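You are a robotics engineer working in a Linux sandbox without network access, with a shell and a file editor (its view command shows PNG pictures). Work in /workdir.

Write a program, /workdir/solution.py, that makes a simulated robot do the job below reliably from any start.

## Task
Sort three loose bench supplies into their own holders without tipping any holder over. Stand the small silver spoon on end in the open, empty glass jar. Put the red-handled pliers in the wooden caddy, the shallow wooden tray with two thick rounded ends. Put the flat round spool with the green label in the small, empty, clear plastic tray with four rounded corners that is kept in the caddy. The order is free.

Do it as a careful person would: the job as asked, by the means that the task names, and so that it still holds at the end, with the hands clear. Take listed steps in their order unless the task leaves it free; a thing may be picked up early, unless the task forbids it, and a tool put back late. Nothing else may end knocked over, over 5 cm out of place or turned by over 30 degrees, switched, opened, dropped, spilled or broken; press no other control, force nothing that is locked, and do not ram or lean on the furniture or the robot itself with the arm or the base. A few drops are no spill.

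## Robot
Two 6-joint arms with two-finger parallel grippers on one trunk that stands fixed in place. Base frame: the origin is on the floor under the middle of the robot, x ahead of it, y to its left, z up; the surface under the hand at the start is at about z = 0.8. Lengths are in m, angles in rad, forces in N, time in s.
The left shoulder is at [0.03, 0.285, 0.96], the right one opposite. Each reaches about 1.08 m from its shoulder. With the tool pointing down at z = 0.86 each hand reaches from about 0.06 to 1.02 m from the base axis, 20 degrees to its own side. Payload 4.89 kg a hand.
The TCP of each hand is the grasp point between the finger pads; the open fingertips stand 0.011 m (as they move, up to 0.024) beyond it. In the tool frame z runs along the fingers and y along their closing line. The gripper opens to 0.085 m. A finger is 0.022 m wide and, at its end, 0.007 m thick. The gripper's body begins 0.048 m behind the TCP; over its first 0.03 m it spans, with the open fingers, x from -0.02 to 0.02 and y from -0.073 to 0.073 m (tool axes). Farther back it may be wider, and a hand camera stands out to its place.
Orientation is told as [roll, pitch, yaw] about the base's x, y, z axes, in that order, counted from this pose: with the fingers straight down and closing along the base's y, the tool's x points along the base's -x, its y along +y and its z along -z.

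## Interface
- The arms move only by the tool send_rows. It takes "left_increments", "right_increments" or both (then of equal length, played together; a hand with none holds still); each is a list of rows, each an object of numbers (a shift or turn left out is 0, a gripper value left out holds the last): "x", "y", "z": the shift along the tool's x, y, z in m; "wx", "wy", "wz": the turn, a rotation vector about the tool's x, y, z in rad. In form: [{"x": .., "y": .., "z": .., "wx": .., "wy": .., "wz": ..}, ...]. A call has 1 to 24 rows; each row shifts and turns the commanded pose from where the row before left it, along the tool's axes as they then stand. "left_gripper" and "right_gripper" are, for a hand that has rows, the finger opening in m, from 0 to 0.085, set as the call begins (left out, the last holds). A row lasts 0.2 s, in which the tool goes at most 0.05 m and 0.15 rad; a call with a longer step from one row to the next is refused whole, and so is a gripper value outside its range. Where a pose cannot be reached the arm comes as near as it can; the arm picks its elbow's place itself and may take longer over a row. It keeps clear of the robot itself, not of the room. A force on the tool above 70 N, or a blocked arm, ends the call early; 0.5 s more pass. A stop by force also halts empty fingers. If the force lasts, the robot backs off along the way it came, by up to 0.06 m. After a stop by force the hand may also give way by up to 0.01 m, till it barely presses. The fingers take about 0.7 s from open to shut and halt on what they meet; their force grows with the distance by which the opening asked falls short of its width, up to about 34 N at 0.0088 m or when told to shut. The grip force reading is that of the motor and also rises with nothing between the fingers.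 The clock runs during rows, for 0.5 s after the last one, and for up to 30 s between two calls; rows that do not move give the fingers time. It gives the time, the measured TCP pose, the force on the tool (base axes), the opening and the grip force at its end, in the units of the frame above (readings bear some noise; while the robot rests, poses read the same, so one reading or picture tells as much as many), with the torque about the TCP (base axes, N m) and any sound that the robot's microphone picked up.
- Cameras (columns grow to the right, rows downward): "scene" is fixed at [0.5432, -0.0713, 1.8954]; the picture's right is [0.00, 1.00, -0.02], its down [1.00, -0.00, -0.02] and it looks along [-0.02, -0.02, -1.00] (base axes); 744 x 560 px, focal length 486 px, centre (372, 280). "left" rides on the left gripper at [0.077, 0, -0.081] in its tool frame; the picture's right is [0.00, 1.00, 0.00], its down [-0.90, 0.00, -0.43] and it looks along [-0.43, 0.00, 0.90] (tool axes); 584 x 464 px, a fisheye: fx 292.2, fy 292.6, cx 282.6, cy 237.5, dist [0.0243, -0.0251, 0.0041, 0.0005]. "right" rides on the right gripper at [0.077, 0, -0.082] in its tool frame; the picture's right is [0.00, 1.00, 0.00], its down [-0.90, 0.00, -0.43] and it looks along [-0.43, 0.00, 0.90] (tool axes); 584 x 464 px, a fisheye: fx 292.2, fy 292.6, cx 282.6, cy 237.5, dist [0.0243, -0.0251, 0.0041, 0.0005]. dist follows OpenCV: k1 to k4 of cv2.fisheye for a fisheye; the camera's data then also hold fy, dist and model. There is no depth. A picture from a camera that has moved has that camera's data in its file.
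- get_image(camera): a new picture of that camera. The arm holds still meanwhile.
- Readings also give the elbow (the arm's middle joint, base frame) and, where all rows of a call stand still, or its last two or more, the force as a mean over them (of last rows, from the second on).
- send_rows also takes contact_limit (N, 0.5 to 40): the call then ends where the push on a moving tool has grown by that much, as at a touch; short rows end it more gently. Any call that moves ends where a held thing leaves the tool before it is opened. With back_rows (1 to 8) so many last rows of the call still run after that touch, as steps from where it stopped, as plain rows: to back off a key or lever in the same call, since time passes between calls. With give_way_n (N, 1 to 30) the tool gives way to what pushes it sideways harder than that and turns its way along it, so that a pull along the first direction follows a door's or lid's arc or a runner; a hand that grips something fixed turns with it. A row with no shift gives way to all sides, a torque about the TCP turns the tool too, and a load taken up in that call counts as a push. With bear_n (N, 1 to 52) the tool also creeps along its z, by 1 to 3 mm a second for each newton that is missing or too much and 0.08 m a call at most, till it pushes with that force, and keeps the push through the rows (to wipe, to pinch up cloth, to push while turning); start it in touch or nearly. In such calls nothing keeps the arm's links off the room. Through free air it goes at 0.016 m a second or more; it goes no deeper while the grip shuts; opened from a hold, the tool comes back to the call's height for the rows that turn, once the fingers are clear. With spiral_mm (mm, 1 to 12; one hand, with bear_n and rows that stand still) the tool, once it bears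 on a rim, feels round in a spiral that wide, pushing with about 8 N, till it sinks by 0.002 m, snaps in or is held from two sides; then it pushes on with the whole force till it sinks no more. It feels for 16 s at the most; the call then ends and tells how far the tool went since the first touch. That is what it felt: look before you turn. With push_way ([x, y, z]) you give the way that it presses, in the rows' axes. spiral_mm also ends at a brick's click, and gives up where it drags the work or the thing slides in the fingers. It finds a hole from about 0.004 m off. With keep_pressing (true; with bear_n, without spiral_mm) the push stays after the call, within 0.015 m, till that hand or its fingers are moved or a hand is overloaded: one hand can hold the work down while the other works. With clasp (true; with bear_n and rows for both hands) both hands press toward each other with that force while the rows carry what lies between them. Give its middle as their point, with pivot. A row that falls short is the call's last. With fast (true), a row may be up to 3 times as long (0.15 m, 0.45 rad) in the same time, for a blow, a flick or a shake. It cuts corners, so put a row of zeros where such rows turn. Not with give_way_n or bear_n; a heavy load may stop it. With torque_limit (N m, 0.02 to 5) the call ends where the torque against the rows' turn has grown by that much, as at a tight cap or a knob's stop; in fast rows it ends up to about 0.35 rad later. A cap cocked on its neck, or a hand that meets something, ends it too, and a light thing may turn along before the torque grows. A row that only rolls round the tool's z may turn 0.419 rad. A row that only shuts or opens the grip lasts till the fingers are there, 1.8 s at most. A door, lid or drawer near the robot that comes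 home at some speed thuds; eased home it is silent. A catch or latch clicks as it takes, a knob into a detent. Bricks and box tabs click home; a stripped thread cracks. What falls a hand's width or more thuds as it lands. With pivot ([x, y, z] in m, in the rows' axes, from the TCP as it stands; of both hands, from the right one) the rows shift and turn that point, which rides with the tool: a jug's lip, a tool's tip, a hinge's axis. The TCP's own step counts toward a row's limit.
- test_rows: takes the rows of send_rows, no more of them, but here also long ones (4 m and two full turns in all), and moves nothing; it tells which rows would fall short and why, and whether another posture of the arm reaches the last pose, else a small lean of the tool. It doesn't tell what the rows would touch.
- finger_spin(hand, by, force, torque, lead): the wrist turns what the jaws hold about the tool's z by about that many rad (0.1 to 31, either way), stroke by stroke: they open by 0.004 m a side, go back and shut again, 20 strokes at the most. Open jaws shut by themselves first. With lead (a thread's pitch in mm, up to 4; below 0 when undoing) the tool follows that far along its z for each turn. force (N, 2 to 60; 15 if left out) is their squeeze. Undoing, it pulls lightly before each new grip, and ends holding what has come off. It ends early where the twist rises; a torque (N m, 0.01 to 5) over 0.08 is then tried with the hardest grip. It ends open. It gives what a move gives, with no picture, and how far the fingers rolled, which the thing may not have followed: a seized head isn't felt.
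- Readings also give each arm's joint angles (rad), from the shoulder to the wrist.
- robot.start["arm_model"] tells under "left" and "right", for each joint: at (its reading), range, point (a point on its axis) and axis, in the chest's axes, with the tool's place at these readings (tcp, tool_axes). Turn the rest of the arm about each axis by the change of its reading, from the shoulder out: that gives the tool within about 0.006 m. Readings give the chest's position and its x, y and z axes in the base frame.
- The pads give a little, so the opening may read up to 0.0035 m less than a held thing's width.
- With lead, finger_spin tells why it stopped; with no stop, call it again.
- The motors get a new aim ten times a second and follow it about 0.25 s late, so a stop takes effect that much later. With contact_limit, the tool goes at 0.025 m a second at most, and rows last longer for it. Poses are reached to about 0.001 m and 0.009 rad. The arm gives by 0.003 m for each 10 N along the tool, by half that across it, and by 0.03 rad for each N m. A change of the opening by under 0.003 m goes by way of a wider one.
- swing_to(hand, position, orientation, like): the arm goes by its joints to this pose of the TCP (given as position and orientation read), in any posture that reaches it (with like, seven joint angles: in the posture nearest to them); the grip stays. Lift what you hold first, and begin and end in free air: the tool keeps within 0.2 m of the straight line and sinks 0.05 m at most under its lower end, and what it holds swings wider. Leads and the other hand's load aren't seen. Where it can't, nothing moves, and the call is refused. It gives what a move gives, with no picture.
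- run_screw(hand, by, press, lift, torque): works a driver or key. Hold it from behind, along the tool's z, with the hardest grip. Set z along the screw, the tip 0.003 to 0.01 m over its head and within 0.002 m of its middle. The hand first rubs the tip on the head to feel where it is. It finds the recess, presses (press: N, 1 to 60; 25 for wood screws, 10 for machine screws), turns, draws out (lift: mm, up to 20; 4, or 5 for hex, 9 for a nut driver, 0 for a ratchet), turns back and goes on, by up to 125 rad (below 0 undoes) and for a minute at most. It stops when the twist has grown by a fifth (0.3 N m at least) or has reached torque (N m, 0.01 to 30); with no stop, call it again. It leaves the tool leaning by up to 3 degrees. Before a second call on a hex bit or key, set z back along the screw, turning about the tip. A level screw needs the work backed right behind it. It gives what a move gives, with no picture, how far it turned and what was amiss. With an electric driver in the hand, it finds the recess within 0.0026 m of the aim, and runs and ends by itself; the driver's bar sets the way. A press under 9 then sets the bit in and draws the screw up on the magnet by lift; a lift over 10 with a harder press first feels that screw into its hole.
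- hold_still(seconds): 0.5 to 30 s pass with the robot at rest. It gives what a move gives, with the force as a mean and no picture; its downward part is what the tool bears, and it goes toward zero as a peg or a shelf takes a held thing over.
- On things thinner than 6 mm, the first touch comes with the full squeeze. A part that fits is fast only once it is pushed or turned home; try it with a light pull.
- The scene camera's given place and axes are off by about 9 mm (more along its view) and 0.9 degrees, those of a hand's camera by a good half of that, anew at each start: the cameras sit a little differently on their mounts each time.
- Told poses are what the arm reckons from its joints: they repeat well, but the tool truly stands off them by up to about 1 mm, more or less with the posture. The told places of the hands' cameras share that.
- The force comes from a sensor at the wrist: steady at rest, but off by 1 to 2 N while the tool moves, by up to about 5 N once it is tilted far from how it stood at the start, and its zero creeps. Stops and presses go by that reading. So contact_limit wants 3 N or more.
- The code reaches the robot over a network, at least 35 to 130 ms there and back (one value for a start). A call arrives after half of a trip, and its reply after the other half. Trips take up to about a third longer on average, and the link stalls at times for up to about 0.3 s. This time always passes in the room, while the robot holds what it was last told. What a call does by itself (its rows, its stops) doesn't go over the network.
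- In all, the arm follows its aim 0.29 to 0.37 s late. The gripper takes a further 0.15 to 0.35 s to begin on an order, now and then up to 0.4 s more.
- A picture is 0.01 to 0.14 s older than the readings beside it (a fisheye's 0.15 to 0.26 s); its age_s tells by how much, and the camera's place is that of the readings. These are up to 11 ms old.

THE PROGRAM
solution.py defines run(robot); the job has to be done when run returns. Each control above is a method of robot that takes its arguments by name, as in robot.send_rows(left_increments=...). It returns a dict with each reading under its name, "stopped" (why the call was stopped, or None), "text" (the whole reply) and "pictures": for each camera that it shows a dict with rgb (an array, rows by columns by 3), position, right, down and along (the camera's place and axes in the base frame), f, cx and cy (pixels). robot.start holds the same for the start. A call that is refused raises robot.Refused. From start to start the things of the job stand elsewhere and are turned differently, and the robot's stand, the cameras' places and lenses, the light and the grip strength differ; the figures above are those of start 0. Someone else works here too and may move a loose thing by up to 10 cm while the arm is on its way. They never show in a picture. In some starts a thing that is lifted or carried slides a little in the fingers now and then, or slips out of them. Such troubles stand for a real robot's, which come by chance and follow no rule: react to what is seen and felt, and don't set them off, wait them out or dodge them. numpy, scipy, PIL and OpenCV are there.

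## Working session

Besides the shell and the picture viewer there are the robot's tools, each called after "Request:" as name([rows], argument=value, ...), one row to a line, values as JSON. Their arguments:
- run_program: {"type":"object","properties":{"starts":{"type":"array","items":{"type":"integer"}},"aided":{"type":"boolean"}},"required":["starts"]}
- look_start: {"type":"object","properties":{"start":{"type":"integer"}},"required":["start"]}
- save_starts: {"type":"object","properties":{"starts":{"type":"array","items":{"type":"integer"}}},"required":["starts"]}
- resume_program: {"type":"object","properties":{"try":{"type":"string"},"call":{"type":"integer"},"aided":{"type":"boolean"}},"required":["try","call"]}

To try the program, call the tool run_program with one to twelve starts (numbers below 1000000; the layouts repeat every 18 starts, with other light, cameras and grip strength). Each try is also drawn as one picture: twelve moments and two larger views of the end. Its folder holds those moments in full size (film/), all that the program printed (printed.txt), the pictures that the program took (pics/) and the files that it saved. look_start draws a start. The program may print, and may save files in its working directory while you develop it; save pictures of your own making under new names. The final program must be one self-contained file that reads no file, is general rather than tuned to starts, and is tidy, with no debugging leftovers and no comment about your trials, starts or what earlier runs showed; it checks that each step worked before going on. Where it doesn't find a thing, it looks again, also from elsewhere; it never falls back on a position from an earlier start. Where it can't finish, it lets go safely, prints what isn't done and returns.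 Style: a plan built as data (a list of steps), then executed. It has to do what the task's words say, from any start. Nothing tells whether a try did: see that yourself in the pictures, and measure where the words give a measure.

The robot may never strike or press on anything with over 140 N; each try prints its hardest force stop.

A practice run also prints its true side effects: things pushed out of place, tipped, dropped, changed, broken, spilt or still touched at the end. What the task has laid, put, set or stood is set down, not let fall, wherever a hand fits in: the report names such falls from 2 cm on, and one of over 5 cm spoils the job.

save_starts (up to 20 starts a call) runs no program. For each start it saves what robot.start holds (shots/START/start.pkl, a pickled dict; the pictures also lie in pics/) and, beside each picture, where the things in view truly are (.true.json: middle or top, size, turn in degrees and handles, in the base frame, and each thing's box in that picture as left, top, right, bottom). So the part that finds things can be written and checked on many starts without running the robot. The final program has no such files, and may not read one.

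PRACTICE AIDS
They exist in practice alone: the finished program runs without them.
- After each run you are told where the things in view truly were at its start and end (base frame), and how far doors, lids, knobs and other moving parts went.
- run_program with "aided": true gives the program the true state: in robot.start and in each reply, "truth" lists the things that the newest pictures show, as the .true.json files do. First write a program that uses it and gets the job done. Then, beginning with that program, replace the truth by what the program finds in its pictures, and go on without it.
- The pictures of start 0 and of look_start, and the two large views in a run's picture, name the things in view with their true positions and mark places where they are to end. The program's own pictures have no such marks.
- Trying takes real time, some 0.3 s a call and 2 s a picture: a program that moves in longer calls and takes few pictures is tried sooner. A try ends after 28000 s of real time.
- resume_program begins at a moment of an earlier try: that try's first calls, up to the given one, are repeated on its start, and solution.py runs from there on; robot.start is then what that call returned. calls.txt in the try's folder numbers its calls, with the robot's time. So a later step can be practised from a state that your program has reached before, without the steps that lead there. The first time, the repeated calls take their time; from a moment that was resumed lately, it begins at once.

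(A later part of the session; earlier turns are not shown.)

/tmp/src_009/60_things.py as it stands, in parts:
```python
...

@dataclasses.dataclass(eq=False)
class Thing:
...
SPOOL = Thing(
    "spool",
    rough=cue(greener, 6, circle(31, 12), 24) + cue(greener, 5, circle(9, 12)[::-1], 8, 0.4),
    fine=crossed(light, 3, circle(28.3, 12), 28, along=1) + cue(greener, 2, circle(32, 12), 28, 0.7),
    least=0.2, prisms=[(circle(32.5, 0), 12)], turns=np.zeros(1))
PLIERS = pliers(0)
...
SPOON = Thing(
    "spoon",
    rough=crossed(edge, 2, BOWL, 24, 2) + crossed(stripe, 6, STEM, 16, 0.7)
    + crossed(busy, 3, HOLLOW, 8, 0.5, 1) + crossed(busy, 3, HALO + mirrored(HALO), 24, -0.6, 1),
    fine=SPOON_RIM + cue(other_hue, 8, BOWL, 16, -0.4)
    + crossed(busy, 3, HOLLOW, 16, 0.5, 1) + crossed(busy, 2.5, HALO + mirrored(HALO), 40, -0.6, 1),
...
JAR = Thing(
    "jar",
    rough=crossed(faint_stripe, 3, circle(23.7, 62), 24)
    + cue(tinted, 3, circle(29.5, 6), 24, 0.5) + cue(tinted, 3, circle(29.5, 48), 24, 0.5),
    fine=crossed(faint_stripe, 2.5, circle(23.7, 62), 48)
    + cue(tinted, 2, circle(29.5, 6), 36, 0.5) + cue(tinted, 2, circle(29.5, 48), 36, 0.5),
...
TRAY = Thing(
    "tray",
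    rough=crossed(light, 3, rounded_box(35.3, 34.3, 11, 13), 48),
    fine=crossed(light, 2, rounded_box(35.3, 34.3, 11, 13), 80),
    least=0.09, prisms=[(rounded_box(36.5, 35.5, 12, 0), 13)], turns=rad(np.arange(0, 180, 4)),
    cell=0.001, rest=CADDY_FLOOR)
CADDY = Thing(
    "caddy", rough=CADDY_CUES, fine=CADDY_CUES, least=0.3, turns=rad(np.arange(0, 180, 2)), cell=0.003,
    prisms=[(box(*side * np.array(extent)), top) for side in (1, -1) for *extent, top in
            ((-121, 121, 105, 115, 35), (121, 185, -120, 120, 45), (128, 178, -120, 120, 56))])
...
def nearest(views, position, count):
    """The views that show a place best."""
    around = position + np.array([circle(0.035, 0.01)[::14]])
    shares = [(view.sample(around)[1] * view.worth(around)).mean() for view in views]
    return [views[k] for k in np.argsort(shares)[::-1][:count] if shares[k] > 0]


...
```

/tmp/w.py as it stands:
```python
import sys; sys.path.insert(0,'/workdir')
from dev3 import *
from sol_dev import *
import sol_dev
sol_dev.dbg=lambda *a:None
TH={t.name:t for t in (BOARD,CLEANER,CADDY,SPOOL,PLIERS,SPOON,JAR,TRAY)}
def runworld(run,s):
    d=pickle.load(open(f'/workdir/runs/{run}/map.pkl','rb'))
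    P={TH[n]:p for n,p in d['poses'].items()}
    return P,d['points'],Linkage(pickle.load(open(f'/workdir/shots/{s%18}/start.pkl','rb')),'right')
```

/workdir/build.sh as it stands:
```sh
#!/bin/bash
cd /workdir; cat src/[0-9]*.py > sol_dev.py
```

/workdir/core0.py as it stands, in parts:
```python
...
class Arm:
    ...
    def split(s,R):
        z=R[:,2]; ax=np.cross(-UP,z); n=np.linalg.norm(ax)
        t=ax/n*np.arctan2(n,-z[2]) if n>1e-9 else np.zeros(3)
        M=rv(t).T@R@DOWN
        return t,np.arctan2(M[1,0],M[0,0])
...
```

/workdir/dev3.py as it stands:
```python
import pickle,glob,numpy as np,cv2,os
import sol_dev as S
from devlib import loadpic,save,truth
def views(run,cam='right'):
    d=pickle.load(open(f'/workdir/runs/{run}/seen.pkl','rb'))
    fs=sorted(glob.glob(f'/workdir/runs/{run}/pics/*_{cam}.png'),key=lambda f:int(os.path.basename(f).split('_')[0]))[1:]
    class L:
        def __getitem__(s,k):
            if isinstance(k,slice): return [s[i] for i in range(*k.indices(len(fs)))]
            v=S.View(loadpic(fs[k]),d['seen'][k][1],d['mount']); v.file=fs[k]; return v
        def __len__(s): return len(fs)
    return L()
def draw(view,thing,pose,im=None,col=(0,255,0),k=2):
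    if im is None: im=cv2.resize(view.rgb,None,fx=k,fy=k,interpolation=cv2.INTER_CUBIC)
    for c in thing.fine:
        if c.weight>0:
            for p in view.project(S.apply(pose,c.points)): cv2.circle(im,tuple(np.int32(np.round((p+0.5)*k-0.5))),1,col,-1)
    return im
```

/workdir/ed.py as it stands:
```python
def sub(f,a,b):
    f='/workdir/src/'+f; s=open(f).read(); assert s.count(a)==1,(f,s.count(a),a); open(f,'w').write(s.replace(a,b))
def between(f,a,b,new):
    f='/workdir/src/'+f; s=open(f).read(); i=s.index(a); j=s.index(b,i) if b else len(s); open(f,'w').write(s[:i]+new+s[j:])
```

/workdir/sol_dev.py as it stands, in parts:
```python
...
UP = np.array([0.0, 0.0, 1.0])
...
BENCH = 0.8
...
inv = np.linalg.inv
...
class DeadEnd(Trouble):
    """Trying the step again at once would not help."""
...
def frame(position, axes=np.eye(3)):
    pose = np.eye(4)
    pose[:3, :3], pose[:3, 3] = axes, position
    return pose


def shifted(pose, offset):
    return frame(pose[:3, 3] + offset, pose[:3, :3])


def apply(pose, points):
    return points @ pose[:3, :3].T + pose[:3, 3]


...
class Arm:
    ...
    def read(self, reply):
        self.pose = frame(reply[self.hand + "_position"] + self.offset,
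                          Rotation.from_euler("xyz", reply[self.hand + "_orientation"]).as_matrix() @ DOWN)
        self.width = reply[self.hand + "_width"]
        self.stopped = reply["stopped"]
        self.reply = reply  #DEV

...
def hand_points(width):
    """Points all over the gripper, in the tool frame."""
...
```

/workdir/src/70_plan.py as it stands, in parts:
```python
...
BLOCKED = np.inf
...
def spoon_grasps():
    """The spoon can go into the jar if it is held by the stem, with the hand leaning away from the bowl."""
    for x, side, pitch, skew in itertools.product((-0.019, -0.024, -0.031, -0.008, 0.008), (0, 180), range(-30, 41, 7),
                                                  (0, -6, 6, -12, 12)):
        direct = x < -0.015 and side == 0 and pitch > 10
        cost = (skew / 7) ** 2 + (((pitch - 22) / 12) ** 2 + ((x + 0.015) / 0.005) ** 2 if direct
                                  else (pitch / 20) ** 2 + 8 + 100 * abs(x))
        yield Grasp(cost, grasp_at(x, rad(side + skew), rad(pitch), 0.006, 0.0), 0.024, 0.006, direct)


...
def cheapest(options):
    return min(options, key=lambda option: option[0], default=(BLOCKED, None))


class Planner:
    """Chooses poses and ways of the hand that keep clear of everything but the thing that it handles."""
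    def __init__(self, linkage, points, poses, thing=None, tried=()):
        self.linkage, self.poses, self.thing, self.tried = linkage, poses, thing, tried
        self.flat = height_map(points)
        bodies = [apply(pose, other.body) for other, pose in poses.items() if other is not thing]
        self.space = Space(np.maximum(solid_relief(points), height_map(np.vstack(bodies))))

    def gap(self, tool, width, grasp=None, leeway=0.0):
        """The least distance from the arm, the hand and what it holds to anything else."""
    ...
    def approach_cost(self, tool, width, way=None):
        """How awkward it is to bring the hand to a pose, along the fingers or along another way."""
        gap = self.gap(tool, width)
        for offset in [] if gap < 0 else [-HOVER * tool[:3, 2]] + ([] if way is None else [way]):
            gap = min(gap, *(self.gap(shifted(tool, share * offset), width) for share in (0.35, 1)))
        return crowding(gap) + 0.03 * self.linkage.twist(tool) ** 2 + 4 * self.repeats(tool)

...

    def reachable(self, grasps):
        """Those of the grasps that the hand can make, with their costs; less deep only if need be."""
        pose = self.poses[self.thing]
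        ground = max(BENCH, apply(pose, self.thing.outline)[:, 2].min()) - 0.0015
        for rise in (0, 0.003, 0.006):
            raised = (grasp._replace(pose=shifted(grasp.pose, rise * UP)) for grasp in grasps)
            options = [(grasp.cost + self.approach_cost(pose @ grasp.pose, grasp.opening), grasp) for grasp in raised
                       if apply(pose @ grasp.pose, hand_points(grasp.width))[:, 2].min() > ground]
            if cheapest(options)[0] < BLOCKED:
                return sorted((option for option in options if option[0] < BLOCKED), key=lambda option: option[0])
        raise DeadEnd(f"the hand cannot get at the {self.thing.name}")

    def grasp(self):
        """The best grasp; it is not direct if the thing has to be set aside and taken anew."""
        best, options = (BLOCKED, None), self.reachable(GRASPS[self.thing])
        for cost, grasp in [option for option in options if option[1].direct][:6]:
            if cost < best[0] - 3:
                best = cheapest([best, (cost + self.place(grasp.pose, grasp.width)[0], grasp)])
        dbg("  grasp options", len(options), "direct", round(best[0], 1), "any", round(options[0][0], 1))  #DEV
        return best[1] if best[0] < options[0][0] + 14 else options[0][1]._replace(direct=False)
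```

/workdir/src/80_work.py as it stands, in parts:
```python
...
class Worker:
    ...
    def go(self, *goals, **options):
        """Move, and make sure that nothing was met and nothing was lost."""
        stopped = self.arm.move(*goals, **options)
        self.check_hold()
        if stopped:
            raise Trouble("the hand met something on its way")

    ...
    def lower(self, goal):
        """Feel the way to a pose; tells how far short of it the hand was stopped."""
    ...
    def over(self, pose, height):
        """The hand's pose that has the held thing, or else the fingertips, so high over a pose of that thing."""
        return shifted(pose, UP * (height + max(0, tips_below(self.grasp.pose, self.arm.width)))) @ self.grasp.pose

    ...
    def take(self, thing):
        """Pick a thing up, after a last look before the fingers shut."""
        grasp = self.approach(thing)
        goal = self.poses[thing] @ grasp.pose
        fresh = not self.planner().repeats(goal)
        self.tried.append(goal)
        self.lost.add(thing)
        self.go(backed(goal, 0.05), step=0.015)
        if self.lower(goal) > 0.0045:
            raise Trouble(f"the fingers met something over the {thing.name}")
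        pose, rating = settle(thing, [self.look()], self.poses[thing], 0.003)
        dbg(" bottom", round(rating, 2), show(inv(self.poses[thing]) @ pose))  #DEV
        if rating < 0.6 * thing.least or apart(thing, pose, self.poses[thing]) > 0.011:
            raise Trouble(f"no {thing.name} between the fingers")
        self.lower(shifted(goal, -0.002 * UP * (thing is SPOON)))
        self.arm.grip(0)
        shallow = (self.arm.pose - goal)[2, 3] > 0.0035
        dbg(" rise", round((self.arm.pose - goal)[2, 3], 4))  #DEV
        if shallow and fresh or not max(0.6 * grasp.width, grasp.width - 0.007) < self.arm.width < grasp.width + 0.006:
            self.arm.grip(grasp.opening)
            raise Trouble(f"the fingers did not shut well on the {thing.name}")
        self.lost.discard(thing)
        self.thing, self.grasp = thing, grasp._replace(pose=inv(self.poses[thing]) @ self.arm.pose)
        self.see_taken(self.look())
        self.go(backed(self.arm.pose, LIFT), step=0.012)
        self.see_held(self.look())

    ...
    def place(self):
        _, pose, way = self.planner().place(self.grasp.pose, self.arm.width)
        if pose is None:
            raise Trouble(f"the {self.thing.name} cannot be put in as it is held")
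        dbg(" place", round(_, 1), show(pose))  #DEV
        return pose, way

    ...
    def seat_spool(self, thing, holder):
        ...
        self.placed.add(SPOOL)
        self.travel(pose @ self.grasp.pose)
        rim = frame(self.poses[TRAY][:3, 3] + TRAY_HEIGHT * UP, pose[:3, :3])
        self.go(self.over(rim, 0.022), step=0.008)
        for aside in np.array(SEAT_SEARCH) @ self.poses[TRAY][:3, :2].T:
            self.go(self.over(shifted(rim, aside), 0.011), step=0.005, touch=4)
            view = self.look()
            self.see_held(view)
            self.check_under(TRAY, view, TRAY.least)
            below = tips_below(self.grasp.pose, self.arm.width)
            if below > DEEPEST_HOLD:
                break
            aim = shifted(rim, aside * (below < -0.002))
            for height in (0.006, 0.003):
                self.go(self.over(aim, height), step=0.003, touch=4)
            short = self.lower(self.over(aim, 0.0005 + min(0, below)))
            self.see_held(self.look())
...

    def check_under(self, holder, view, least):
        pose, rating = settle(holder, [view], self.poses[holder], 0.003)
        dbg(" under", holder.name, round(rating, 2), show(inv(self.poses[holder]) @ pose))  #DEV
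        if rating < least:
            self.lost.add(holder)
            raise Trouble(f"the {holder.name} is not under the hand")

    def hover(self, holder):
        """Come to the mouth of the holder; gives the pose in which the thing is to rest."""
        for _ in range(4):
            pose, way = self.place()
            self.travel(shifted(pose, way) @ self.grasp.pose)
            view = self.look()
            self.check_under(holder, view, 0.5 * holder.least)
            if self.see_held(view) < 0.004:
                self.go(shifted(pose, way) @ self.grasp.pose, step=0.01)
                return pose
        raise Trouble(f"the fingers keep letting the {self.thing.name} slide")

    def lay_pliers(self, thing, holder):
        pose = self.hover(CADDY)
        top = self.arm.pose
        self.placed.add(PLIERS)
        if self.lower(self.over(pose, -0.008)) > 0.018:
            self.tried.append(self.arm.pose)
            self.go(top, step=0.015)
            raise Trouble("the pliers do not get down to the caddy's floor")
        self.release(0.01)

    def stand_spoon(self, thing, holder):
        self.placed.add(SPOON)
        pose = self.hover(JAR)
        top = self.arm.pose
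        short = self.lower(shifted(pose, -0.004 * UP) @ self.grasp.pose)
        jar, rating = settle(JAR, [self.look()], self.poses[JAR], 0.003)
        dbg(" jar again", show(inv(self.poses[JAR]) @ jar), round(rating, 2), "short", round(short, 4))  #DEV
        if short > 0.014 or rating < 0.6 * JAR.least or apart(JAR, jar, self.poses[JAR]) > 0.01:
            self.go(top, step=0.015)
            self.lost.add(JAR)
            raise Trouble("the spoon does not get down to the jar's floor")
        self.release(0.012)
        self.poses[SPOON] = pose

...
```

```bash
cd /workdir && cat > /tmp/e.py <<'EOF'
import sys; sys.path.insert(0,'/workdir')
from ed import *
P='70_plan.py'; W='80_work.py'; T='60_things.py'
sub(T,'''    return [views[k] for k in np.argsort(shares)[::-1][:count] if shares[k] > 0]''','''    return [views[k] for k in np.argsort(shares)[::-1][:count] if shares[k] > 0 or max(shares) == 0]''')
sub(P,'''    """The spoon can go into the jar if it is held by the stem, with the hand leaning away from the bowl."""
''','''    """The spoon can go into the jar if it is held by the stem, with the hand leaning away from the bowl.

    Fingers that shut askew roll it over.
    """
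''')
sub(P,'''                                                  (0, -6, 6, -12, 12)):
        direct = x < -0.015 and side == 0 and pitch > 10
        cost = (skew / 7) ** 2 + (''','''                                                  (0, -4, 4, -8, 8, -12, 12)):
        direct = x < -0.015 and side == 0 and pitch > 10
        cost = (skew / 3) ** 2 + (''')
sub(P,'''        self.linkage, self.poses, self.thing, self.tried = linkage, poses, thing, tried
''','''        self.linkage, self.points, self.poses, self.thing, self.tried = linkage, points, poses, thing, tried
''')
between(P,'''    def reachable(self, grasps):''','''    def grasp(self):''','''    def reachable(self, grasps):
        """Those of the grasps that the hand can make, with their costs; less deep only if need be.

        What is mapped as low may be a mere shadow, so the fingers may feel for it if they have no better place.
        """
        def awkwardness(tool, opening):
            cost = self.approach_cost(tool, opening)
            return cost if cost < BLOCKED else 9 + bold.approach_cost(tool, opening)

        bold = Planner(self.linkage, self.points[self.points[:, 2] > BENCH + 0.018], self.poses, self.thing, self.tried)
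        pose = self.poses[self.thing]
        ground = max(BENCH, apply(pose, self.thing.outline)[:, 2].min()) - 0.0015
        for rise in (0, 0.003, 0.006):
            raised = (grasp._replace(pose=shifted(grasp.pose, rise * UP)) for grasp in grasps)
            options = [(grasp.cost + awkwardness(pose @ grasp.pose, grasp.opening), grasp) for grasp in raised
                       if apply(pose @ grasp.pose, hand_points(grasp.width))[:, 2].min() > ground]
            if cheapest(options)[0] < BLOCKED:
                return sorted((option for option in options if option[0] < BLOCKED), key=lambda option: option[0])
        raise DeadEnd(f"the hand cannot get at the {self.thing.name}")

''')
sub(W,'''        self.lower(shifted(goal, -0.002 * UP * (thing is SPOON)))
''','''        across = goal[:3, 1] * (inv(goal) @ pose @ grasp.pose)[1, 3]
        self.poses[thing] = shifted(self.poses[thing], across)
        self.lower(shifted(goal, across - 0.002 * UP * (thing is SPOON)))
''')
sub(W,'''            self.check_under(TRAY, view, TRAY.least)''','''            self.check_under(TRAY, view)''')
sub(W,'''    def check_under(self, holder, view, least):''','''    def check_under(self, holder, view):''')
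sub(W,'''        if rating < least:
''','''        if rating < 0.14:
''')
sub(W,'''            self.check_under(holder, view, 0.5 * holder.least)''','''            self.check_under(holder, view)''')
between(W,'''        short = self.lower(shifted(pose, -0.004 * UP)''','''            self.go(top, step=0.015)
            self.lost.add(JAR)''','''        if self.lower(shifted(pose, -0.004 * UP) @ self.grasp.pose) > 0.014:
''')
EOF
python3 /tmp/e.py && ./build.sh && cat > /tmp/t.py <<'EOF'
from w import *
import time
for run in sorted(glob.glob('/workdir/runs/009_*')+glob.glob('/workdir/runs/011_*')):
    run=run.split('/')[-1]; s=int(run.split('start')[1])
    P,R,L=runworld(run,s); out=[]
    for th in (SPOOL,PLIERS,SPOON):
        t=time.time(); pl=Planner(L,R,P,th)
        try: g=pl.grasp()
        except Trouble as e: out.append(str(e)); continue
        e=Rotation.from_matrix(g.pose[:3,:3]).as_euler('xyz',degrees=True)
        out.append('%s %s x%.0f p%.0f s%.0f gap %.0f %.1fs'%(th.name,'D' if g.direct else 'i',g.pose[0,3]*1e3,e[1],e[2],pl.gap(P[th]@g.pose,g.opening)*1e3,time.time()-t))
        if th is not SPOON: del P[th]
    print(run,' | '.join(out))
EOF
cd /tmp && python3 t.py
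```

```text
Traceback (most recent call last):
  File "/tmp/t.py", line 8, in <module>
    try: g=pl.grasp()
           ~~~~~~~~^^
  File "/workdir/sol_dev.py", line 1021, in grasp
    best = cheapest([best, (cost + self.place(grasp.pose, grasp.width)[0], grasp)])
                                   ~~~~~~~~~~^^^^^^^^^^^^^^^^^^^^^^^^^
  File "/workdir/sol_dev.py", line 977, in place
    for cost, pose, way in places(grasp):
                           ~~~~~~^^^^^^^
  File "/workdir/sol_dev.py", line 939, in spool_places
    poses = [frame(self.poses[TRAY][:3, 3] + 0.055 * UP, turn(UP * angle)) for angle in rad(np.arange(0, 360, 2))]
                   ~~~~~~~~~~^^^^^^
KeyError: Thing(name='tray', rough=[Cue(test=<function light at 0x7faafda7f600>, reach=0.003, points=array([[ 0.03496548,  0.02597539,  0.013     ],
       [ 0.03244097,  0.03069363,  0.013     ],
       [ 0.02798722,  0.03366056,  0.013     ],
       [ 0.02265418,  0.0343    ,  0.013     ],
       [ 0.01724781,  0.0343    ,  0.013     ],
       [ 0.01184143,  0.0343    ,  0.013     ],
       [ 0.00643506,  0.0343    ,  0.013     ],
       [ 0.00102869,  0.0343    ,  0.013     ],
       [-0.00437769,  0.0343    ,  0.013     ],
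       [-0.00978406,  0.0343    ,  0.013     ],
       [-0.01519044,  0.0343    ,  0.013     ],
       [-0.02059681,  0.0343    ,  0.013     ],
       [-0.02599615,  0.03416525,  0.013     ],
       [-0.03092296,  0.03207732,  0.013     ],
       [-0.03428237,  0.02791245,  0.013     ],
       [-0.0353    ,  0.02265418,  0.013     ],
       [-0.0353    ,  0.01724781,  0.013     ],
       [-0.0353    ,  0.01184143,  0.013     ],
       [-0.0353    ,  0.00643506,  0.013     ],
       [-0.0353    ,  0.00102869,  0.013     ],
       [-0.0353    , -0.00437769,  0.013     ],
       [-0.0353    , -0.00978406,  0.013     ],
       [-0.0353    , -0.01519044,  0.013     ],
       [-0.0353    , -0.02059681,  0.013     ],
       [-0.03496548, -0.02597539,  0.013     ],
       [-0.03244097, -0.03069363,  0.013     ],
       [-0.02798722, -0.03366056,  0.013     ],
       [-0.02265418, -0.0343    ,  0.013     ],
       [-0.01724781, -0.0343    ,  0.013     ],
       [-0.01184143, -0.0343    ,  0.013     ],
       [-0.00643506, -0.0343    ,  0.013     ],
       [-0.00102869, -0.0343    ,  0.013     ],
       [ 0.00437769, -0.0343    ,  0.013     ],
       [ 0.00978406, -0.0343    ,  0.013     ],
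       [ 0.01519044, -0.0343    ,  0.013     ],
       [ 0.02059681, -0.0343    ,  0.013     ],
       [ 0.02599615, -0.03416525,  0.013     ],
       [ 0.03092296, -0.03207732,  0.013     ],
       [ 0.03428237, -0.02791245,  0.013     ],
       [ 0.0353    , -0.02265418,  0.013     ],
       [ 0.0353    , -0.01724781,  0.013     ],
       [ 0.0353    , -0.01184143,  0.013     ],
       [ 0.0353    , -0.00643506,  0.013     ],
       [ 0.0353    , -0.00102869,  0.013     ],
       [ 0.0353    ,  0.00437769,  0.013     ],
       [ 0.0353    ,  0.00978406,  0.013     ],
       [ 0.0353    ,  0.01519044,  0.013     ],
       [ 0.0353    ,  0.02059681,  0.013     ]]), normals=array([[ 0.96830352,  0.24977648, -0.        ],
       [ 0.73017719,  0.68325784, -0.        ],
       [ 0.34455557,  0.93876592, -0.        ],
       [ 0.        ,  1.        , -0.        ],
       [ 0.        ,  1.        , -0.        ],
       [ 0.        ,  1.        , -0.        ],
       [ 0.        ,  1.        , -0.        ],
       [ 0.        ,  1.        , -0.        ],
       [ 0.        ,  1.        , -0.        ],
       [ 0.        ,  1.        , -0.        ],
       [ 0.        ,  1.        , -0.        ],
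       [ 0.        ,  1.        , -0.        ],
       [-0.13979034,  0.99018113,  0.        ],
       [-0.60131709,  0.79901049,  0.        ],
       [-0.91278327,  0.40844426,  0.        ],
       [-1.        ,  0.        ,  0.        ],
       [-1.        ,  0.        ,  0.        ],
       [-1.        ,  0.        ,  0.        ],
       [-1.        ,  0.        ,  0.        ],
       [-1.        ,  0.        ,  0.        ],
       [-1.        ,  0.        ,  0.        ],
       [-1.        ,  0.        ,  0.        ],
       [-1.        ,  0.        ,  0.        ],
       [-1.        ,  0.        ,  0.        ],
       [-0.96830352, -0.24977648,  0.        ],
       [-0.73017719, -0.68325784,  0.        ],
       [-0.34455557, -0.93876592,  0.        ],
       [ 0.        , -1.        ,  0.        ],
       [ 0.        , -1.        ,  0.        ],
       [ 0.        , -1.        ,  0.        ],
       [ 0.        , -1.        ,  0.        ],
       [ 0.        , -1.        ,  0.        ],
       [ 0.        , -1.        ,  0.        ],
       [ 0.        , -1.        ,  0.        ],
       [ 0.        , -1.        ,  0.        ],
       [ 0.        , -1.        ,  0.        ],
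       [ 0.13979034, -0.99018113,  0.        ],
       [ 0.60131709, -0.79901049,  0.        ],
       [ 0.91278327, -0.40844426,  0.        ],
       [ 1.        ,  0.        ,  0.        ],
       [ 1.        ,  0.        ,  0.        ],
       [ 1.        ,  0.        ,  0.        ],
       [ 1.        ,  0.        ,  0.        ],
       [ 1.        ,  0.        ,  0.        ],
       [ 1.        ,  0.        ,  0.        ],
       [ 1.        ,  0.        ,  0.        ],
       [ 1.        ,  0.        ,  0.        ],
       [ 1.        ,  0.        ,  0.        ]]), weight=1.0), Cue(test=<function light at 0x7faafda7f600>, reach=0.003, points=array([[ 0.03496548,  0.02597539,  0.013     ],
       [ 0.03244097,  0.03069363,  0.013     ],
       [ 0.02798722,  0.03366056,  0.013     ],
       [ 0.02265418,  0.0343    ,  0.013     ],
       [ 0.01724781,  0.0343    ,  0.013     ],
       [ 0.01184143,  0.0343    ,  0.013     ],
       [ 0.00643506,  0.0343    ,  0.013     ],
       [ 0.00102869,  0.0343    ,  0.013     ],
       [-0.00437769,  0.0343    ,  0.013     ],
       [-0.00978406,  0.0343    ,  0.013     ],
       [-0.01519044,  0.0343    ,  0.013     ],
       [-0.02059681,  0.0343    ,  0.013     ],
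       [-0.02599615,  0.03416525,  0.013     ],
       [-0.03092296,  0.03207732,  0.013     ],
       [-0.03428237,  0.02791245,  0.013     ],
       [-0.0353    ,  0.02265418,  0.013     ],
       [-0.0353    ,  0.01724781,  0.013     ],
       [-0.0353    ,  0.01184143,  0.013     ],
       [-0.0353    ,  0.00643506,  0.013     ],
       [-0.0353    ,  0.00102869,  0.013     ],
       [-0.0353    , -0.00437769,  0.013     ],
       [-0.0353    , -0.00978406,  0.013     ],
       [-0.0353    , -0.01519044,  0.013     ],
       [-0.0353    , -0.02059681,  0.013     ],
       [-0.03496548, -0.02597539,  0.013     ],
       [-0.03244097, -0.03069363,  0.013     ],
       [-0.02798722, -0.03366056,  0.013     ],
       [-0.02265418, -0.0343    ,  0.013     ],
       [-0.01724781, -0.0343    ,  0.013     ],
       [-0.01184143, -0.0343    ,  0.013     ],
       [-0.00643506, -0.0343    ,  0.013     ],
       [-0.00102869, -0.0343    ,  0.013     ],
       [ 0.00437769, -0.0343    ,  0.013     ],
       [ 0.00978406, -0.0343    ,  0.013     ],
       [ 0.01519044, -0.0343    ,  0.013     ],
       [ 0.02059681, -0.0343    ,  0.013     ],
       [ 0.02599615, -0.03416525,  0.013     ],
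       [ 0.03092296, -0.03207732,  0.013     ],
       [ 0.03428237, -0.02791245,  0.013     ],
       [ 0.0353    , -0.02265418,  0.013     ],
       [ 0.0353    , -0.01724781,  0.013     ],
       [ 0.0353    , -0.01184143,  0.013     ],
       [ 0.0353    , -0.00643506,  0.013     ],
       [ 0.0353    , -0.00102869,  0.013     ],
       [ 0.0353    ,  0.00437769,  0.013     ],
       [ 0.0353    ,  0.00978406,  0.013     ],
       [ 0.0353    ,  0.01519044,  0.013     ],
       [ 0.0353    ,  0.02059681,  0.013     ]]), normals=array([[-0.24977648,  0.96830352,  0.        ],
       [-0.68325784,  0.73017719,  0.        ],
       [-0.93876592,  0.34455557,  0.        ],
       [-1.        ,  0.        ,  0.        ],
       [-1.        ,  0.        ,  0.        ],
       [-1.        ,  0.        ,  0.        ],
       [-1.        ,  0.        ,  0.        ],
       [-1.        ,  0.        ,  0.        ],
       [-1.        ,  0.        ,  0.        ],
       [-1.        ,  0.        ,  0.        ],
       [-1.        ,  0.        ,  0.        ],
       [-1.        ,  0.        ,  0.        ],
       [-0.99018113, -0.13979034,  0.        ],
       [-0.79901049, -0.60131709,  0.        ],
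       [-0.40844426, -0.91278327,  0.        ],
       [ 0.        , -1.        ,  0.        ],
       [ 0.        , -1.        ,  0.        ],
       [ 0.        , -1.        ,  0.        ],
       [ 0.        , -1.        ,  0.        ],
       [ 0.        , -1.        ,  0.        ],
       [ 0.        , -1.        ,  0.        ],
       [ 0.        , -1.        ,  0.        ],
       [ 0.        , -1.        ,  0.        ],
       [ 0.        , -1.        ,  0.        ],
       [ 0.24977648, -0.96830352,  0.        ],
       [ 0.68325784, -0.73017719,  0.        ],
       [ 0.93876592, -0.34455557,  0.        ],
       [ 1.        ,  0.        , -0.        ],
       [ 1.        ,  0.        , -0.        ],
       [ 1.        ,  0.        , -0.        ],
       [ 1.        ,  0.        , -0.        ],
       [ 1.        ,  0.        , -0.        ],
       [ 1.        ,  0.        , -0.        ],
       [ 1.        ,  0.        , -0.        ],
       [ 1.        ,  0.        , -0.        ],
       [ 1.        ,  0.        , -0.        ],
       [ 0.99018113,  0.13979034, -0.        ],
       [ 0.79901049,  0.60131709, -0.        ],
       [ 0.40844426,  0.91278327, -0.        ],
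       [ 0.        ,  1.        ,  0.        ],
       [ 0.        ,  1.        ,  0.        ],
       [ 0.        ,  1.        ,  0.        ],
       [ 0.        ,  1.        ,  0.        ],
       [ 0.        ,  1.        ,  0.        ],
       [ 0.        ,  1.        ,  0.        ],
       [ 0.        ,  1.        ,  0.        ],
       [ 0.        ,  1.        ,  0.        ],
       [ 0.        ,  1.        ,  0.        ]]), weight=-1.0)], fine=[Cue(test=<function light at 0x7faafda7f600>, reach=0.002, points=array([[ 0.03517661,  0.02491568,  0.013     ],
       [ 0.03423941,  0.02800846,  0.013     ],
       [ 0.03244138,  0.030694  ,  0.013     ],
       [ 0.02993955,  0.0327395 ,  0.013     ],
       [ 0.02695225,  0.03397145,  0.013     ],
       [ 0.02373546,  0.0343    ,  0.013     ],
       [ 0.02049163,  0.0343    ,  0.013     ],
       [ 0.01724781,  0.0343    ,  0.013     ],
       [ 0.01400398,  0.0343    ,  0.013     ],
       [ 0.01076016,  0.0343    ,  0.013     ],
       [ 0.00751633,  0.0343    ,  0.013     ],
       [ 0.00427251,  0.0343    ,  0.013     ],
       [ 0.00102869,  0.0343    ,  0.013     ],
       [-0.00221514,  0.0343    ,  0.013     ],
       [-0.00545896,  0.0343    ,  0.013     ],
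       [-0.00870279,  0.0343    ,  0.013     ],
       [-0.01194661,  0.0343    ,  0.013     ],
       [-0.01519044,  0.0343    ,  0.013     ],
       [-0.01843426,  0.0343    ,  0.013     ],
       [-0.02167809,  0.0343    ,  0.013     ],
       [-0.02492156,  0.0342806 ,  0.013     ],
       [-0.02808594,  0.03362436,  0.013     ],
       [-0.03092296,  0.03207732,  0.013     ],
       [-0.03318944,  0.02977398,  0.013     ],
       [-0.03468853,  0.02691093,  0.013     ],
       [-0.03528779,  0.02373529,  0.013     ],
       [-0.0353    ,  0.02049163,  0.013     ],
       [-0.0353    ,  0.01724781,  0.013     ],
       [-0.0353    ,  0.01400398,  0.013     ],
       [-0.0353    ,  0.01076016,  0.013     ],
       [-0.0353    ,  0.00751633,  0.013     ],
       [-0.0353    ,  0.00427251,  0.013     ],
       [-0.0353    ,  0.00102869,  0.013     ],
       [-0.0353    , -0.00221514,  0.013     ],
       [-0.0353    , -0.00545896,  0.013     ],
       [-0.0353    , -0.00870279,  0.013     ],
       [-0.0353    , -0.01194661,  0.013     ],
       [-0.0353    , -0.01519044,  0.013     ],
       [-0.0353    , -0.01843426,  0.013     ],
       [-0.0353    , -0.02167809,  0.013     ],
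       [-0.03517661, -0.02491568,  0.013     ],
       [-0.03423941, -0.02800846,  0.013     ],
       [-0.03244138, -0.030694  ,  0.013     ],
       [-0.02993955, -0.0327395 ,  0.013     ],
       [-0.02695225, -0.03397145,  0.013     ],
       [-0.02373546, -0.0343    ,  0.013     ],
       [-0.02049163, -0.0343    ,  0.013     ],
       [-0.01724781, -0.0343    ,  0.013     ],
       [-0.01400398, -0.0343    ,  0.013     ],
       [-0.01076016, -0.0343    ,  0.013     ],
       [-0.00751633, -0.0343    ,  0.013     ],
       [-0.00427251, -0.0343    ,  0.013     ],
       [-0.00102869, -0.0343    ,  0.013     ],
       [ 0.00221514, -0.0343    ,  0.013     ],
       [ 0.00545896, -0.0343    ,  0.013     ],
       [ 0.00870279, -0.0343    ,  0.013     ],
       [ 0.01194661, -0.0343    ,  0.013     ],
       [ 0.01519044, -0.0343    ,  0.013     ],
       [ 0.01843426, -0.0343    ,  0.013     ],
       [ 0.02167809, -0.0343    ,  0.013     ],
       [ 0.02492156, -0.0342806 ,  0.013     ],
       [ 0.02808594, -0.03362436,  0.013     ],
       [ 0.03092296, -0.03207732,  0.013     ],
       [ 0.03318944, -0.02977398,  0.013     ],
       [ 0.03468853, -0.02691093,  0.013     ],
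       [ 0.03528779, -0.02373529,  0.013     ],
       [ 0.0353    , -0.02049163,  0.013     ],
       [ 0.0353    , -0.01724781,  0.013     ],
       [ 0.0353    , -0.01400398,  0.013     ],
       [ 0.0353    , -0.01076016,  0.013     ],
       [ 0.0353    , -0.00751633,  0.013     ],
       [ 0.0353    , -0.00427251,  0.013     ],
       [ 0.0353    , -0.00102869,  0.013     ],
       [ 0.0353    ,  0.00221514,  0.013     ],
       [ 0.0353    ,  0.00545896,  0.013     ],
       [ 0.0353    ,  0.00870279,  0.013     ],
       [ 0.0353    ,  0.01194661,  0.013     ],
       [ 0.0353    ,  0.01519044,  0.013     ],
       [ 0.0353    ,  0.01843426,  0.013     ],
       [ 0.0353    ,  0.02167809,  0.013     ]]), normals=array([[ 0.99018113,  0.13979034, -0.        ],
       [ 0.91278327,  0.40844426, -0.        ],
       [ 0.72666032,  0.68699693, -0.        ],
       [ 0.50807535,  0.86131263, -0.        ],
       [ 0.24977648,  0.96830352, -0.        ],
       [ 0.        ,  1.        , -0.        ],
       [ 0.        ,  1.        , -0.        ],
       [ 0.        ,  1.        , -0.        ],
       [ 0.        ,  1.        , -0.        ],
       [ 0.        ,  1.        , -0.        ],
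       [ 0.        ,  1.        , -0.        ],
       [ 0.        ,  1.        , -0.        ],
       [ 0.        ,  1.        , -0.        ],
       [ 0.        ,  1.        , -0.        ],
       [ 0.        ,  1.        , -0.        ],
       [ 0.        ,  1.        , -0.        ],
       [ 0.        ,  1.        , -0.        ],
       [ 0.        ,  1.        , -0.        ],
       [ 0.        ,  1.        , -0.        ],
       [ 0.        ,  1.        , -0.        ],
       [-0.05818381,  0.99830589,  0.        ],
< truncated lines 302-342 >
...0.        ],
       [ 0.60131709, -0.79901049,  0.        ],
       [ 0.79901049, -0.60131709,  0.        ],
       [ 0.94709717, -0.32094697,  0.        ],
       [ 0.99960663, -0.02804626,  0.        ],
       [ 1.        ,  0.        ,  0.        ],
       [ 1.        ,  0.        ,  0.        ],
       [ 1.        ,  0.        ,  0.        ],
       [ 1.        ,  0.        ,  0.        ],
       [ 1.        ,  0.        ,  0.        ],
       [ 1.        ,  0.        ,  0.        ],
       [ 1.        ,  0.        ,  0.        ],
       [ 1.        ,  0.        ,  0.        ],
       [ 1.        ,  0.        ,  0.        ],
       [ 1.        ,  0.        ,  0.        ],
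       [ 1.        ,  0.        ,  0.        ],
       [ 1.        ,  0.        ,  0.        ],
       [ 1.        ,  0.        ,  0.        ],
       [ 1.        ,  0.        ,  0.        ]]), weight=1.0), Cue(test=<function light at 0x7faafda7f600>, reach=0.002, points=array([[ 0.03517661,  0.02491568,  0.013     ],
       [ 0.03423941,  0.02800846,  0.013     ],
       [ 0.03244138,  0.030694  ,  0.013     ],
       [ 0.02993955,  0.0327395 ,  0.013     ],
       [ 0.02695225,  0.03397145,  0.013     ],
       [ 0.02373546,  0.0343    ,  0.013     ],
       [ 0.02049163,  0.0343    ,  0.013     ],
       [ 0.01724781,  0.0343    ,  0.013     ],
       [ 0.01400398,  0.0343    ,  0.013     ],
       [ 0.01076016,  0.0343    ,  0.013     ],
       [ 0.00751633,  0.0343    ,  0.013     ],
       [ 0.00427251,  0.0343    ,  0.013     ],
       [ 0.00102869,  0.0343    ,  0.013     ],
       [-0.00221514,  0.0343    ,  0.013     ],
       [-0.00545896,  0.0343    ,  0.013     ],
       [-0.00870279,  0.0343    ,  0.013     ],
       [-0.01194661,  0.0343    ,  0.013     ],
       [-0.01519044,  0.0343    ,  0.013     ],
       [-0.01843426,  0.0343    ,  0.013     ],
       [-0.02167809,  0.0343    ,  0.013     ],
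       [-0.02492156,  0.0342806 ,  0.013     ],
       [-0.02808594,  0.03362436,  0.013     ],
       [-0.03092296,  0.03207732,  0.013     ],
       [-0.03318944,  0.02977398,  0.013     ],
       [-0.03468853,  0.02691093,  0.013     ],
       [-0.03528779,  0.02373529,  0.013     ],
       [-0.0353    ,  0.02049163,  0.013     ],
       [-0.0353    ,  0.01724781,  0.013     ],
       [-0.0353    ,  0.01400398,  0.013     ],
       [-0.0353    ,  0.01076016,  0.013     ],
       [-0.0353    ,  0.00751633,  0.013     ],
       [-0.0353    ,  0.00427251,  0.013     ],
       [-0.0353    ,  0.00102869,  0.013     ],
       [-0.0353    , -0.00221514,  0.013     ],
       [-0.0353    , -0.00545896,  0.013     ],
       [-0.0353    , -0.00870279,  0.013     ],
       [-0.0353    , -0.01194661,  0.013     ],
       [-0.0353    , -0.01519044,  0.013     ],
       [-0.0353    , -0.01843426,  0.013     ],
       [-0.0353    , -0.02167809,  0.013     ],
       [-0.03517661, -0.02491568,  0.013     ],
       [-0.03423941, -0.02800846,  0.013     ],
       [-0.03244138, -0.030694  ,  0.013     ],
       [-0.02993955, -0.0327395 ,  0.013     ],
       [-0.02695225, -0.03397145,  0.013     ],
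       [-0.02373546, -0.0343    ,  0.013     ],
       [-0.02049163, -0.0343    ,  0.013     ],
       [-0.01724781, -0.0343    ,  0.013     ],
       [-0.01400398, -0.0343    ,  0.013     ],
       [-0.01076016, -0.0343    ,  0.013     ],
       [-0.00751633, -0.0343    ,  0.013     ],
       [-0.00427251, -0.0343    ,  0.013     ],
       [-0.00102869, -0.0343    ,  0.013     ],
       [ 0.00221514, -0.0343    ,  0.013     ],
       [ 0.00545896, -0.0343    ,  0.013     ],
       [ 0.00870279, -0.0343    ,  0.013     ],
       [ 0.01194661, -0.0343    ,  0.013     ],
       [ 0.01519044, -0.0343    ,  0.013     ],
       [ 0.01843426, -0.0343    ,  0.013     ],
       [ 0.02167809, -0.0343    ,  0.013     ],
       [ 0.02492156, -0.0342806 ,  0.013     ],
       [ 0.02808594, -0.03362436,  0.013     ],
       [ 0.03092296, -0.03207732,  0.013     ],
       [ 0.03318944, -0.02977398,  0.013     ],
       [ 0.03468853, -0.02691093,  0.013     ],
       [ 0.03528779, -0.02373529,  0.013     ],
       [ 0.0353    , -0.02049163,  0.013     ],
       [ 0.0353    , -0.01724781,  0.013     ],
       [ 0.0353    , -0.01400398,  0.013     ],
       [ 0.0353    , -0.01076016,  0.013     ],
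       [ 0.0353    , -0.00751633,  0.013     ],
       [ 0.0353    , -0.00427251,  0.013     ],
       [ 0.0353    , -0.00102869,  0.013     ],
       [ 0.0353    ,  0.00221514,  0.013     ],
       [ 0.0353    ,  0.00545896,  0.013     ],
       [ 0.0353    ,  0.00870279,  0.013     ],
       [ 0.0353    ,  0.01194661,  0.013     ],
       [ 0.0353    ,  0.01519044,  0.013     ],
       [ 0.0353    ,  0.01843426,  0.013     ],
       [ 0.0353    ,  0.02167809,  0.013     ]]), normals=array([[-0.13979034,  0.99018113,  0.        ],
       [-0.40844426,  0.91278327,  0.        ],
       [-0.68699693,  0.72666032,  0.        ],
       [-0.86131263,  0.50807535,  0.        ],
       [-0.96830352,  0.24977648,  0.        ],
       [-1.        ,  0.        ,  0.        ],
       [-1.        ,  0.        ,  0.        ],
       [-1.        ,  0.        ,  0.        ],
       [-1.        ,  0.        ,  0.        ],
       [-1.        ,  0.        ,  0.        ],
       [-1.        ,  0.        ,  0.        ],
       [-1.        ,  0.        ,  0.        ],
       [-1.        ,  0.        ,  0.        ],
       [-1.        ,  0.        ,  0.        ],
       [-1.        ,  0.        ,  0.        ],
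       [-1.        ,  0.        ,  0.        ],
       [-1.        ,  0.        ,  0.        ],
       [-1.        ,  0.        ,  0.        ],
       [-1.        ,  0.        ,  0.        ],
       [-1.        ,  0.        ,  0.        ],
       [-0.99830589, -0.05818381,  0.        ],
       [-0.93424894, -0.35662153,  0.        ],
       [-0.79901049, -0.60131709,  0.        ],
       [-0.60131709, -0.79901049,  0.        ],
       [-0.32094697, -0.94709717,  0.        ],
       [-0.02804626, -0.99960663,  0.        ],
       [ 0.        , -1.        ,  0.        ],
       [ 0.        , -1.        ,  0.        ],
       [ 0.        , -1.        ,  0.        ],
       [ 0.        , -1.        ,  0.        ],
       [ 0.        , -1.        ,  0.        ],
       [ 0.        , -1.        ,  0.        ],
       [ 0.        , -1.        ,  0.        ],
       [ 0.        , -1.        ,  0.        ],
       [ 0.        , -1.        ,  0.        ],
       [ 0.        , -1.        ,  0.        ],
       [ 0.        , -1.        ,  0.        ],
       [ 0.        , -1.        ,  0.        ],
       [ 0.        , -1.        ,  0.        ],
       [ 0.        , -1.        ,  0.        ],
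       [ 0.13979034, -0.99018113,  0.        ],
       [ 0.40844426, -0.91278327,  0.        ],
       [ 0.68699693, -0.72666032,  0.        ],
       [ 0.86131263, -0.50807535,  0.        ],
       [ 0.96830352, -0.24977648,  0.        ],
       [ 1.        ,  0.        , -0.        ],
       [ 1.        ,  0.        , -0.        ],
       [ 1.        ,  0.        , -0.        ],
       [ 1.        ,  0.        , -0.        ],
       [ 1.        ,  0.        , -0.        ],
       [ 1.        ,  0.        , -0.        ],
       [ 1.        ,  0.        , -0.        ],
       [ 1.        ,  0.        , -0.        ],
       [ 1.        ,  0.        , -0.        ],
       [ 1.        ,  0.        , -0.        ],
       [ 1.        ,  0.        , -0.        ],
       [ 1.        ,  0.        , -0.        ],
       [ 1.        ,  0.        , -0.        ],
       [ 1.        ,  0.        , -0.        ],
       [ 1.        ,  0.        , -0.        ],
       [ 0.99830589,  0.05818381, -0.        ],
       [ 0.93424894,  0.35662153, -0.        ],
       [ 0.79901049,  0.60131709, -0.        ],
       [ 0.60131709,  0.79901049, -0.        ],
       [ 0.32094697,  0.94709717, -0.        ],
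       [ 0.02804626,  0.99960663, -0.        ],
       [ 0.        ,  1.        ,  0.        ],
       [ 0.        ,  1.        ,  0.        ],
       [ 0.        ,  1.        ,  0.        ],
       [ 0.        ,  1.        ,  0.        ],
       [ 0.        ,  1.        ,  0.        ],
       [ 0.        ,  1.        ,  0.        ],
       [ 0.        ,  1.        ,  0.        ],
       [ 0.        ,  1.        ,  0.        ],
       [ 0.        ,  1.        ,  0.        ],
       [ 0.        ,  1.        ,  0.        ],
       [ 0.        ,  1.        ,  0.        ],
       [ 0.        ,  1.        ,  0.        ],
       [ 0.        ,  1.        ,  0.        ],
       [ 0.        ,  1.        ,  0.        ]]), weight=-1.0)], least=0.09, prisms=[([array([36.5, 23.5,  0. ]), array([36.48112178, 24.17284537,  0.        ]), array([36.42454652, 24.84357371,  0.        ]), array([36.33045222, 25.51007468,  0.        ]), array([36.19913495, 26.17025121,  0.        ]), array([36.03100786, 26.82202614,  0.        ]), array([35.82659996, 27.46334874,  0.        ]), array([35.58655439, 28.09220119,  0.        ]), array([35.31162641, 28.70660487,  0.        ]), array([35.00268106, 29.30462665,  0.        ]), array([34.66069039, 29.88438492,  0.        ]), array([34.28673043, 30.44405555,  0.        ]), array([33.88197779, 30.98187762,  0.        ]), array([33.44770598, 31.49615894,  0.        ]), array([32.98528137, 31.98528137,  0.        ]), array([32.49615894, 32.44770598,  0.        ]), array([31.98187762, 32.88197779,  0.        ]), array([31.44405555, 33.28673043,  0.        ]), array([30.88438492, 33.66069039,  0.        ]), array([30.30462665, 34.00268106,  0.        ]), array([29.70660487, 34.31162641,  0.        ]), array([29.09220119, 34.58655439,  0.        ]), array([28.46334874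, 34.82659996,  0.        ]), array([27.82202614, 35.03100786,  0.        ]), array([27.17025121, 35.19913495,  0.        ]), array([26.51007468, 35.33045222,  0.        ]), array([25.84357371, 35.42454652,  0.        ]), array([25.17284537, 35.48112178,  0.        ]), array([24.5, 35.5,  0. ]), array([-24.5,  35.5,   0. ]), array([-25.17284537,  35.48112178,   0.        ]), array([-25.84357371,  35.42454652,   0.        ]), array([-26.51007468,  35.33045222,   0.        ]), array([-27.17025121,  35.19913495,   0.        ]), array([-27.82202614,  35.03100786,   0.        ]), array([-28.46334874,  34.82659996,   0.        ]), array([-29.09220119,  34.58655439,   0.        ]), array([-29.70660487,  34.31162641,   0.        ]), array([-30.30462665,  34.00268106,   0.        ]), array([-30.88438492,  33.66069039,   0.        ]), array([-31.44405555,  33.28673043,   0.        ]), array([-31.98187762,  32.88197779,   0.        ]), array([-32.49615894,  32.44770598,   0.        ]), array([-32.98528137,  31.98528137,   0.        ]), array([-33.44770598,  31.49615894,   0.        ]), array([-33.88197779,  30.98187762,   0.        ]), array([-34.28673043,  30.44405555,   0.        ]), array([-34.66069039,  29.88438492,   0.        ]), array([-35.00268106,  29.30462665,   0.        ]), array([-35.31162641,  28.70660487,   0.        ]), array([-35.58655439,  28.09220119,   0.        ]), array([-35.82659996,  27.46334874,   0.        ]), array([-36.03100786,  26.82202614,   0.        ]), array([-36.19913495,  26.17025121,   0.        ]), array([-36.33045222,  25.51007468,   0.        ]), array([-36.42454652,  24.84357371,   0.        ]), array([-36.48112178,  24.17284537,   0.        ]), array([-36.5,  23.5,   0. ]), array([-36.5, -23.5,   0. ]), array([-36.48112178, -24.17284537,   0.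        ]), array([-36.42454652, -24.84357371,   0.        ]), array([-36.33045222, -25.51007468,   0.        ]), array([-36.19913495, -26.17025121,   0.        ]), array([-36.03100786, -26.82202614,   0.        ]), array([-35.82659996, -27.46334874,   0.        ]), array([-35.58655439, -28.09220119,   0.        ]), array([-35.31162641, -28.70660487,   0.        ]), array([-35.00268106, -29.30462665,   0.        ]), array([-34.66069039, -29.88438492,   0.        ]), array([-34.28673043, -30.44405555,   0.        ]), array([-33.88197779, -30.98187762,   0.        ]), array([-33.44770598, -31.49615894,   0.        ]), array([-32.98528137, -31.98528137,   0.        ]), array([-32.49615894, -32.44770598,   0.        ]), array([-31.98187762, -32.88197779,   0.        ]), array([-31.44405555, -33.28673043,   0.        ]), array([-30.88438492, -33.66069039,   0.        ]), array([-30.30462665, -34.00268106,   0.        ]), array([-29.70660487, -34.31162641,   0.        ]), array([-29.09220119, -34.58655439,   0.        ]), array([-28.46334874, -34.82659996,   0.        ]), array([-27.82202614, -35.03100786,   0.        ]), array([-27.17025121, -35.19913495,   0.        ]), array([-26.51007468, -35.33045222,   0.        ]), array([-25.84357371, -35.42454652,   0.        ]), array([-25.17284537, -35.48112178,   0.        ]), array([-24.5, -35.5,   0. ]), array([ 24.5, -35.5,   0. ]), array([ 25.17284537, -35.48112178,   0.        ]), array([ 25.84357371, -35.42454652,   0.        ]), array([ 26.51007468, -35.33045222,   0.        ]), array([ 27.17025121, -35.19913495,   0.        ]), array([ 27.82202614, -35.03100786,   0.        ]), array([ 28.46334874, -34.82659996,   0.        ]), array([ 29.09220119, -34.58655439,   0.        ]), array([ 29.70660487, -34.31162641,   0.        ]),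 array([ 30.30462665, -34.00268106,   0.        ]), array([ 30.88438492, -33.66069039,   0.        ]), array([ 31.44405555, -33.28673043,   0.        ]), array([ 31.98187762, -32.88197779,   0.        ]), array([ 32.49615894, -32.44770598,   0.        ]), array([ 32.98528137, -31.98528137,   0.        ]), array([ 33.44770598, -31.49615894,   0.        ]), array([ 33.88197779, -30.98187762,   0.        ]), array([ 34.28673043, -30.44405555,   0.        ]), array([ 34.66069039, -29.88438492,   0.        ]), array([ 35.00268106, -29.30462665,   0.        ]), array([ 35.31162641, -28.70660487,   0.        ]), array([ 35.58655439, -28.09220119,   0.        ]), array([ 35.82659996, -27.46334874,   0.        ]), array([ 36.03100786, -26.82202614,   0.        ]), array([ 36.19913495, -26.17025121,   0.        ]), array([ 36.33045222, -25.51007468,   0.        ]), array([ 36.42454652, -24.84357371,   0.        ]), array([ 36.48112178, -24.17284537,   0.        ]), array([ 36.5, -23.5,   0. ]), array([36.5, 23.5,  0. ])], 13)], turns=array([0.        , 0.06981317, 0.13962634, 0.20943951, 0.27925268, 0.34906585, 0.41887902, 0.48869219, 0.55850536, 0.62831853, 0.6981317 , 0.76794487, 0.83775804, 0.90757121, 0.97738438, 1.04719755,
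       1.11701072, 1.18682389, 1.25663706, 1.32645023, 1.3962634 , 1.46607657, 1.53588974, 1.60570291, 1.67551608, 1.74532925, 1.81514242, 1.88495559, 1.95476876, 2.02458193, 2.0943951 , 2.16420827,
       2.23402144, 2.30383461, 2.37364778, 2.44346095, 2.51327412, 2.58308729, 2.65290046, 2.72271363, 2.7925268 , 2.86233997, 2.93215314, 3.00196631, 3.07177948]), cell=0.001, rest=0.805)
```

```bash
cd /workdir && sed -i 's/@dataclasses.dataclass(eq=False)/@dataclasses.dataclass(eq=False, repr=False)/' src/60_things.py && ./build.sh && cd /tmp && python3 - <<'EOF'
s=open('/tmp/w.py').read()
s=s.replace("    return P,d","    P[TRAY]=frame(P[CADDY][:3,3]+[0.052,-0.088,0.005],P[CADDY][:3,:3])\n    return P,d")
open('/tmp/w.py','w').write(s)
EOF
python3 t.py 2>&1 | cut -c1-200 | tail -20; cp /tmp/w.py /workdir/w.py
```

```text
009_start19 spool D x0 p0 s-160 gap 16 1.0s | pliers D x1 p10 s180 gap 26 15.9s | spoon D x-31 p-33 s-0 gap 2 3.2s
009_start20 spool D x0 p0 s-160 gap 15 1.5s | pliers D x2 p0 s180 gap 26 14.2s | spoon i x10 p16 s-0 gap 14 2.9s
009_start21 spool D x0 p0 s-110 gap 25 1.0s | pliers D x3 p10 s6 gap 26 14.6s | spoon D x-21 p-12 s-0 gap 6 4.7s
009_start22 spool D x0 p0 s-120 gap 15 1.5s | pliers D x2 p0 s-0 gap 27 16.1s | spoon D x-28 p-26 s-0 gap 15 6.3s
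009_start24 spool D x0 p0 s40 gap 14 1.6s | pliers D x4 p-20 s180 gap 11 14.2s | spoon i x-8 p2 s-0 gap 30 3.0s
009_start28 spool D x0 p0 s140 gap 12 1.4s | pliers D x2 p0 s-0 gap 8 16.6s | spoon D x-22 p-19 s-0 gap 24 6.0s
011_start25 spool D x0 p0 s-170 gap 18 1.3s | pliers D x4 p20 s-0 gap 21 16.3s | spoon D x-22 p-19 s-0 gap 20 5.2s
011_start26 spool D x0 p0 s-170 gap 23 1.2s | pliers D x2 p0 s-0 gap 8 15.7s | spoon i x-8 p2 s-0 gap 20 1.8s
011_start27 spool D x0 p0 s-150 gap 15 1.3s | pliers D x2 p0 s-0 gap 27 16.5s | spoon i x-8 p2 s-0 gap 20 2.2s
011_start29 spool D x0 p0 s-150 gap 14 1.2s | pliers D x2 p0 s-0 gap 27 11.1s | spoon D x-34 p-19 s4 gap 0 4.2s
011_start30 spool D x0 p0 s-120 gap 16 1.3s | pliers D x2 p0 s-0 gap 11 15.8s | spoon D x-21 p-12 s4 gap 3 2.9s
011_start31 spool D x0 p0 s180 gap 16 1.3s | pliers D x-44 p-20 s-6 gap 20 14.7s | spoon D x-22 p-19 s-0 gap 22 4.1s
011_start32 spool D x0 p0 s-170 gap 18 1.5s | pliers D x-21 p-10 s-0 gap 20 16.3s | spoon i x-8 p2 s-0 gap 30 2.5s
011_start33 spool D x0 p0 s170 gap 24 1.1s | pliers D x2 p0 s-0 gap 15 14.9s | spoon i x11 p23 s-0 gap 13 2.1s
011_start34 spool D x0 p0 s-160 gap 28 1.3s | pliers D x-20 p0 s-0 gap 26 16.5s | spoon i x8 p2 s180 gap 30 2.2s
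011_start35 spool D x0 p0 s-150 gap 17 1.2s | pliers D x2 p0 s-0 gap 27 8.6s | spoon i x-7 p9 s-0 gap 7 2.3s
```

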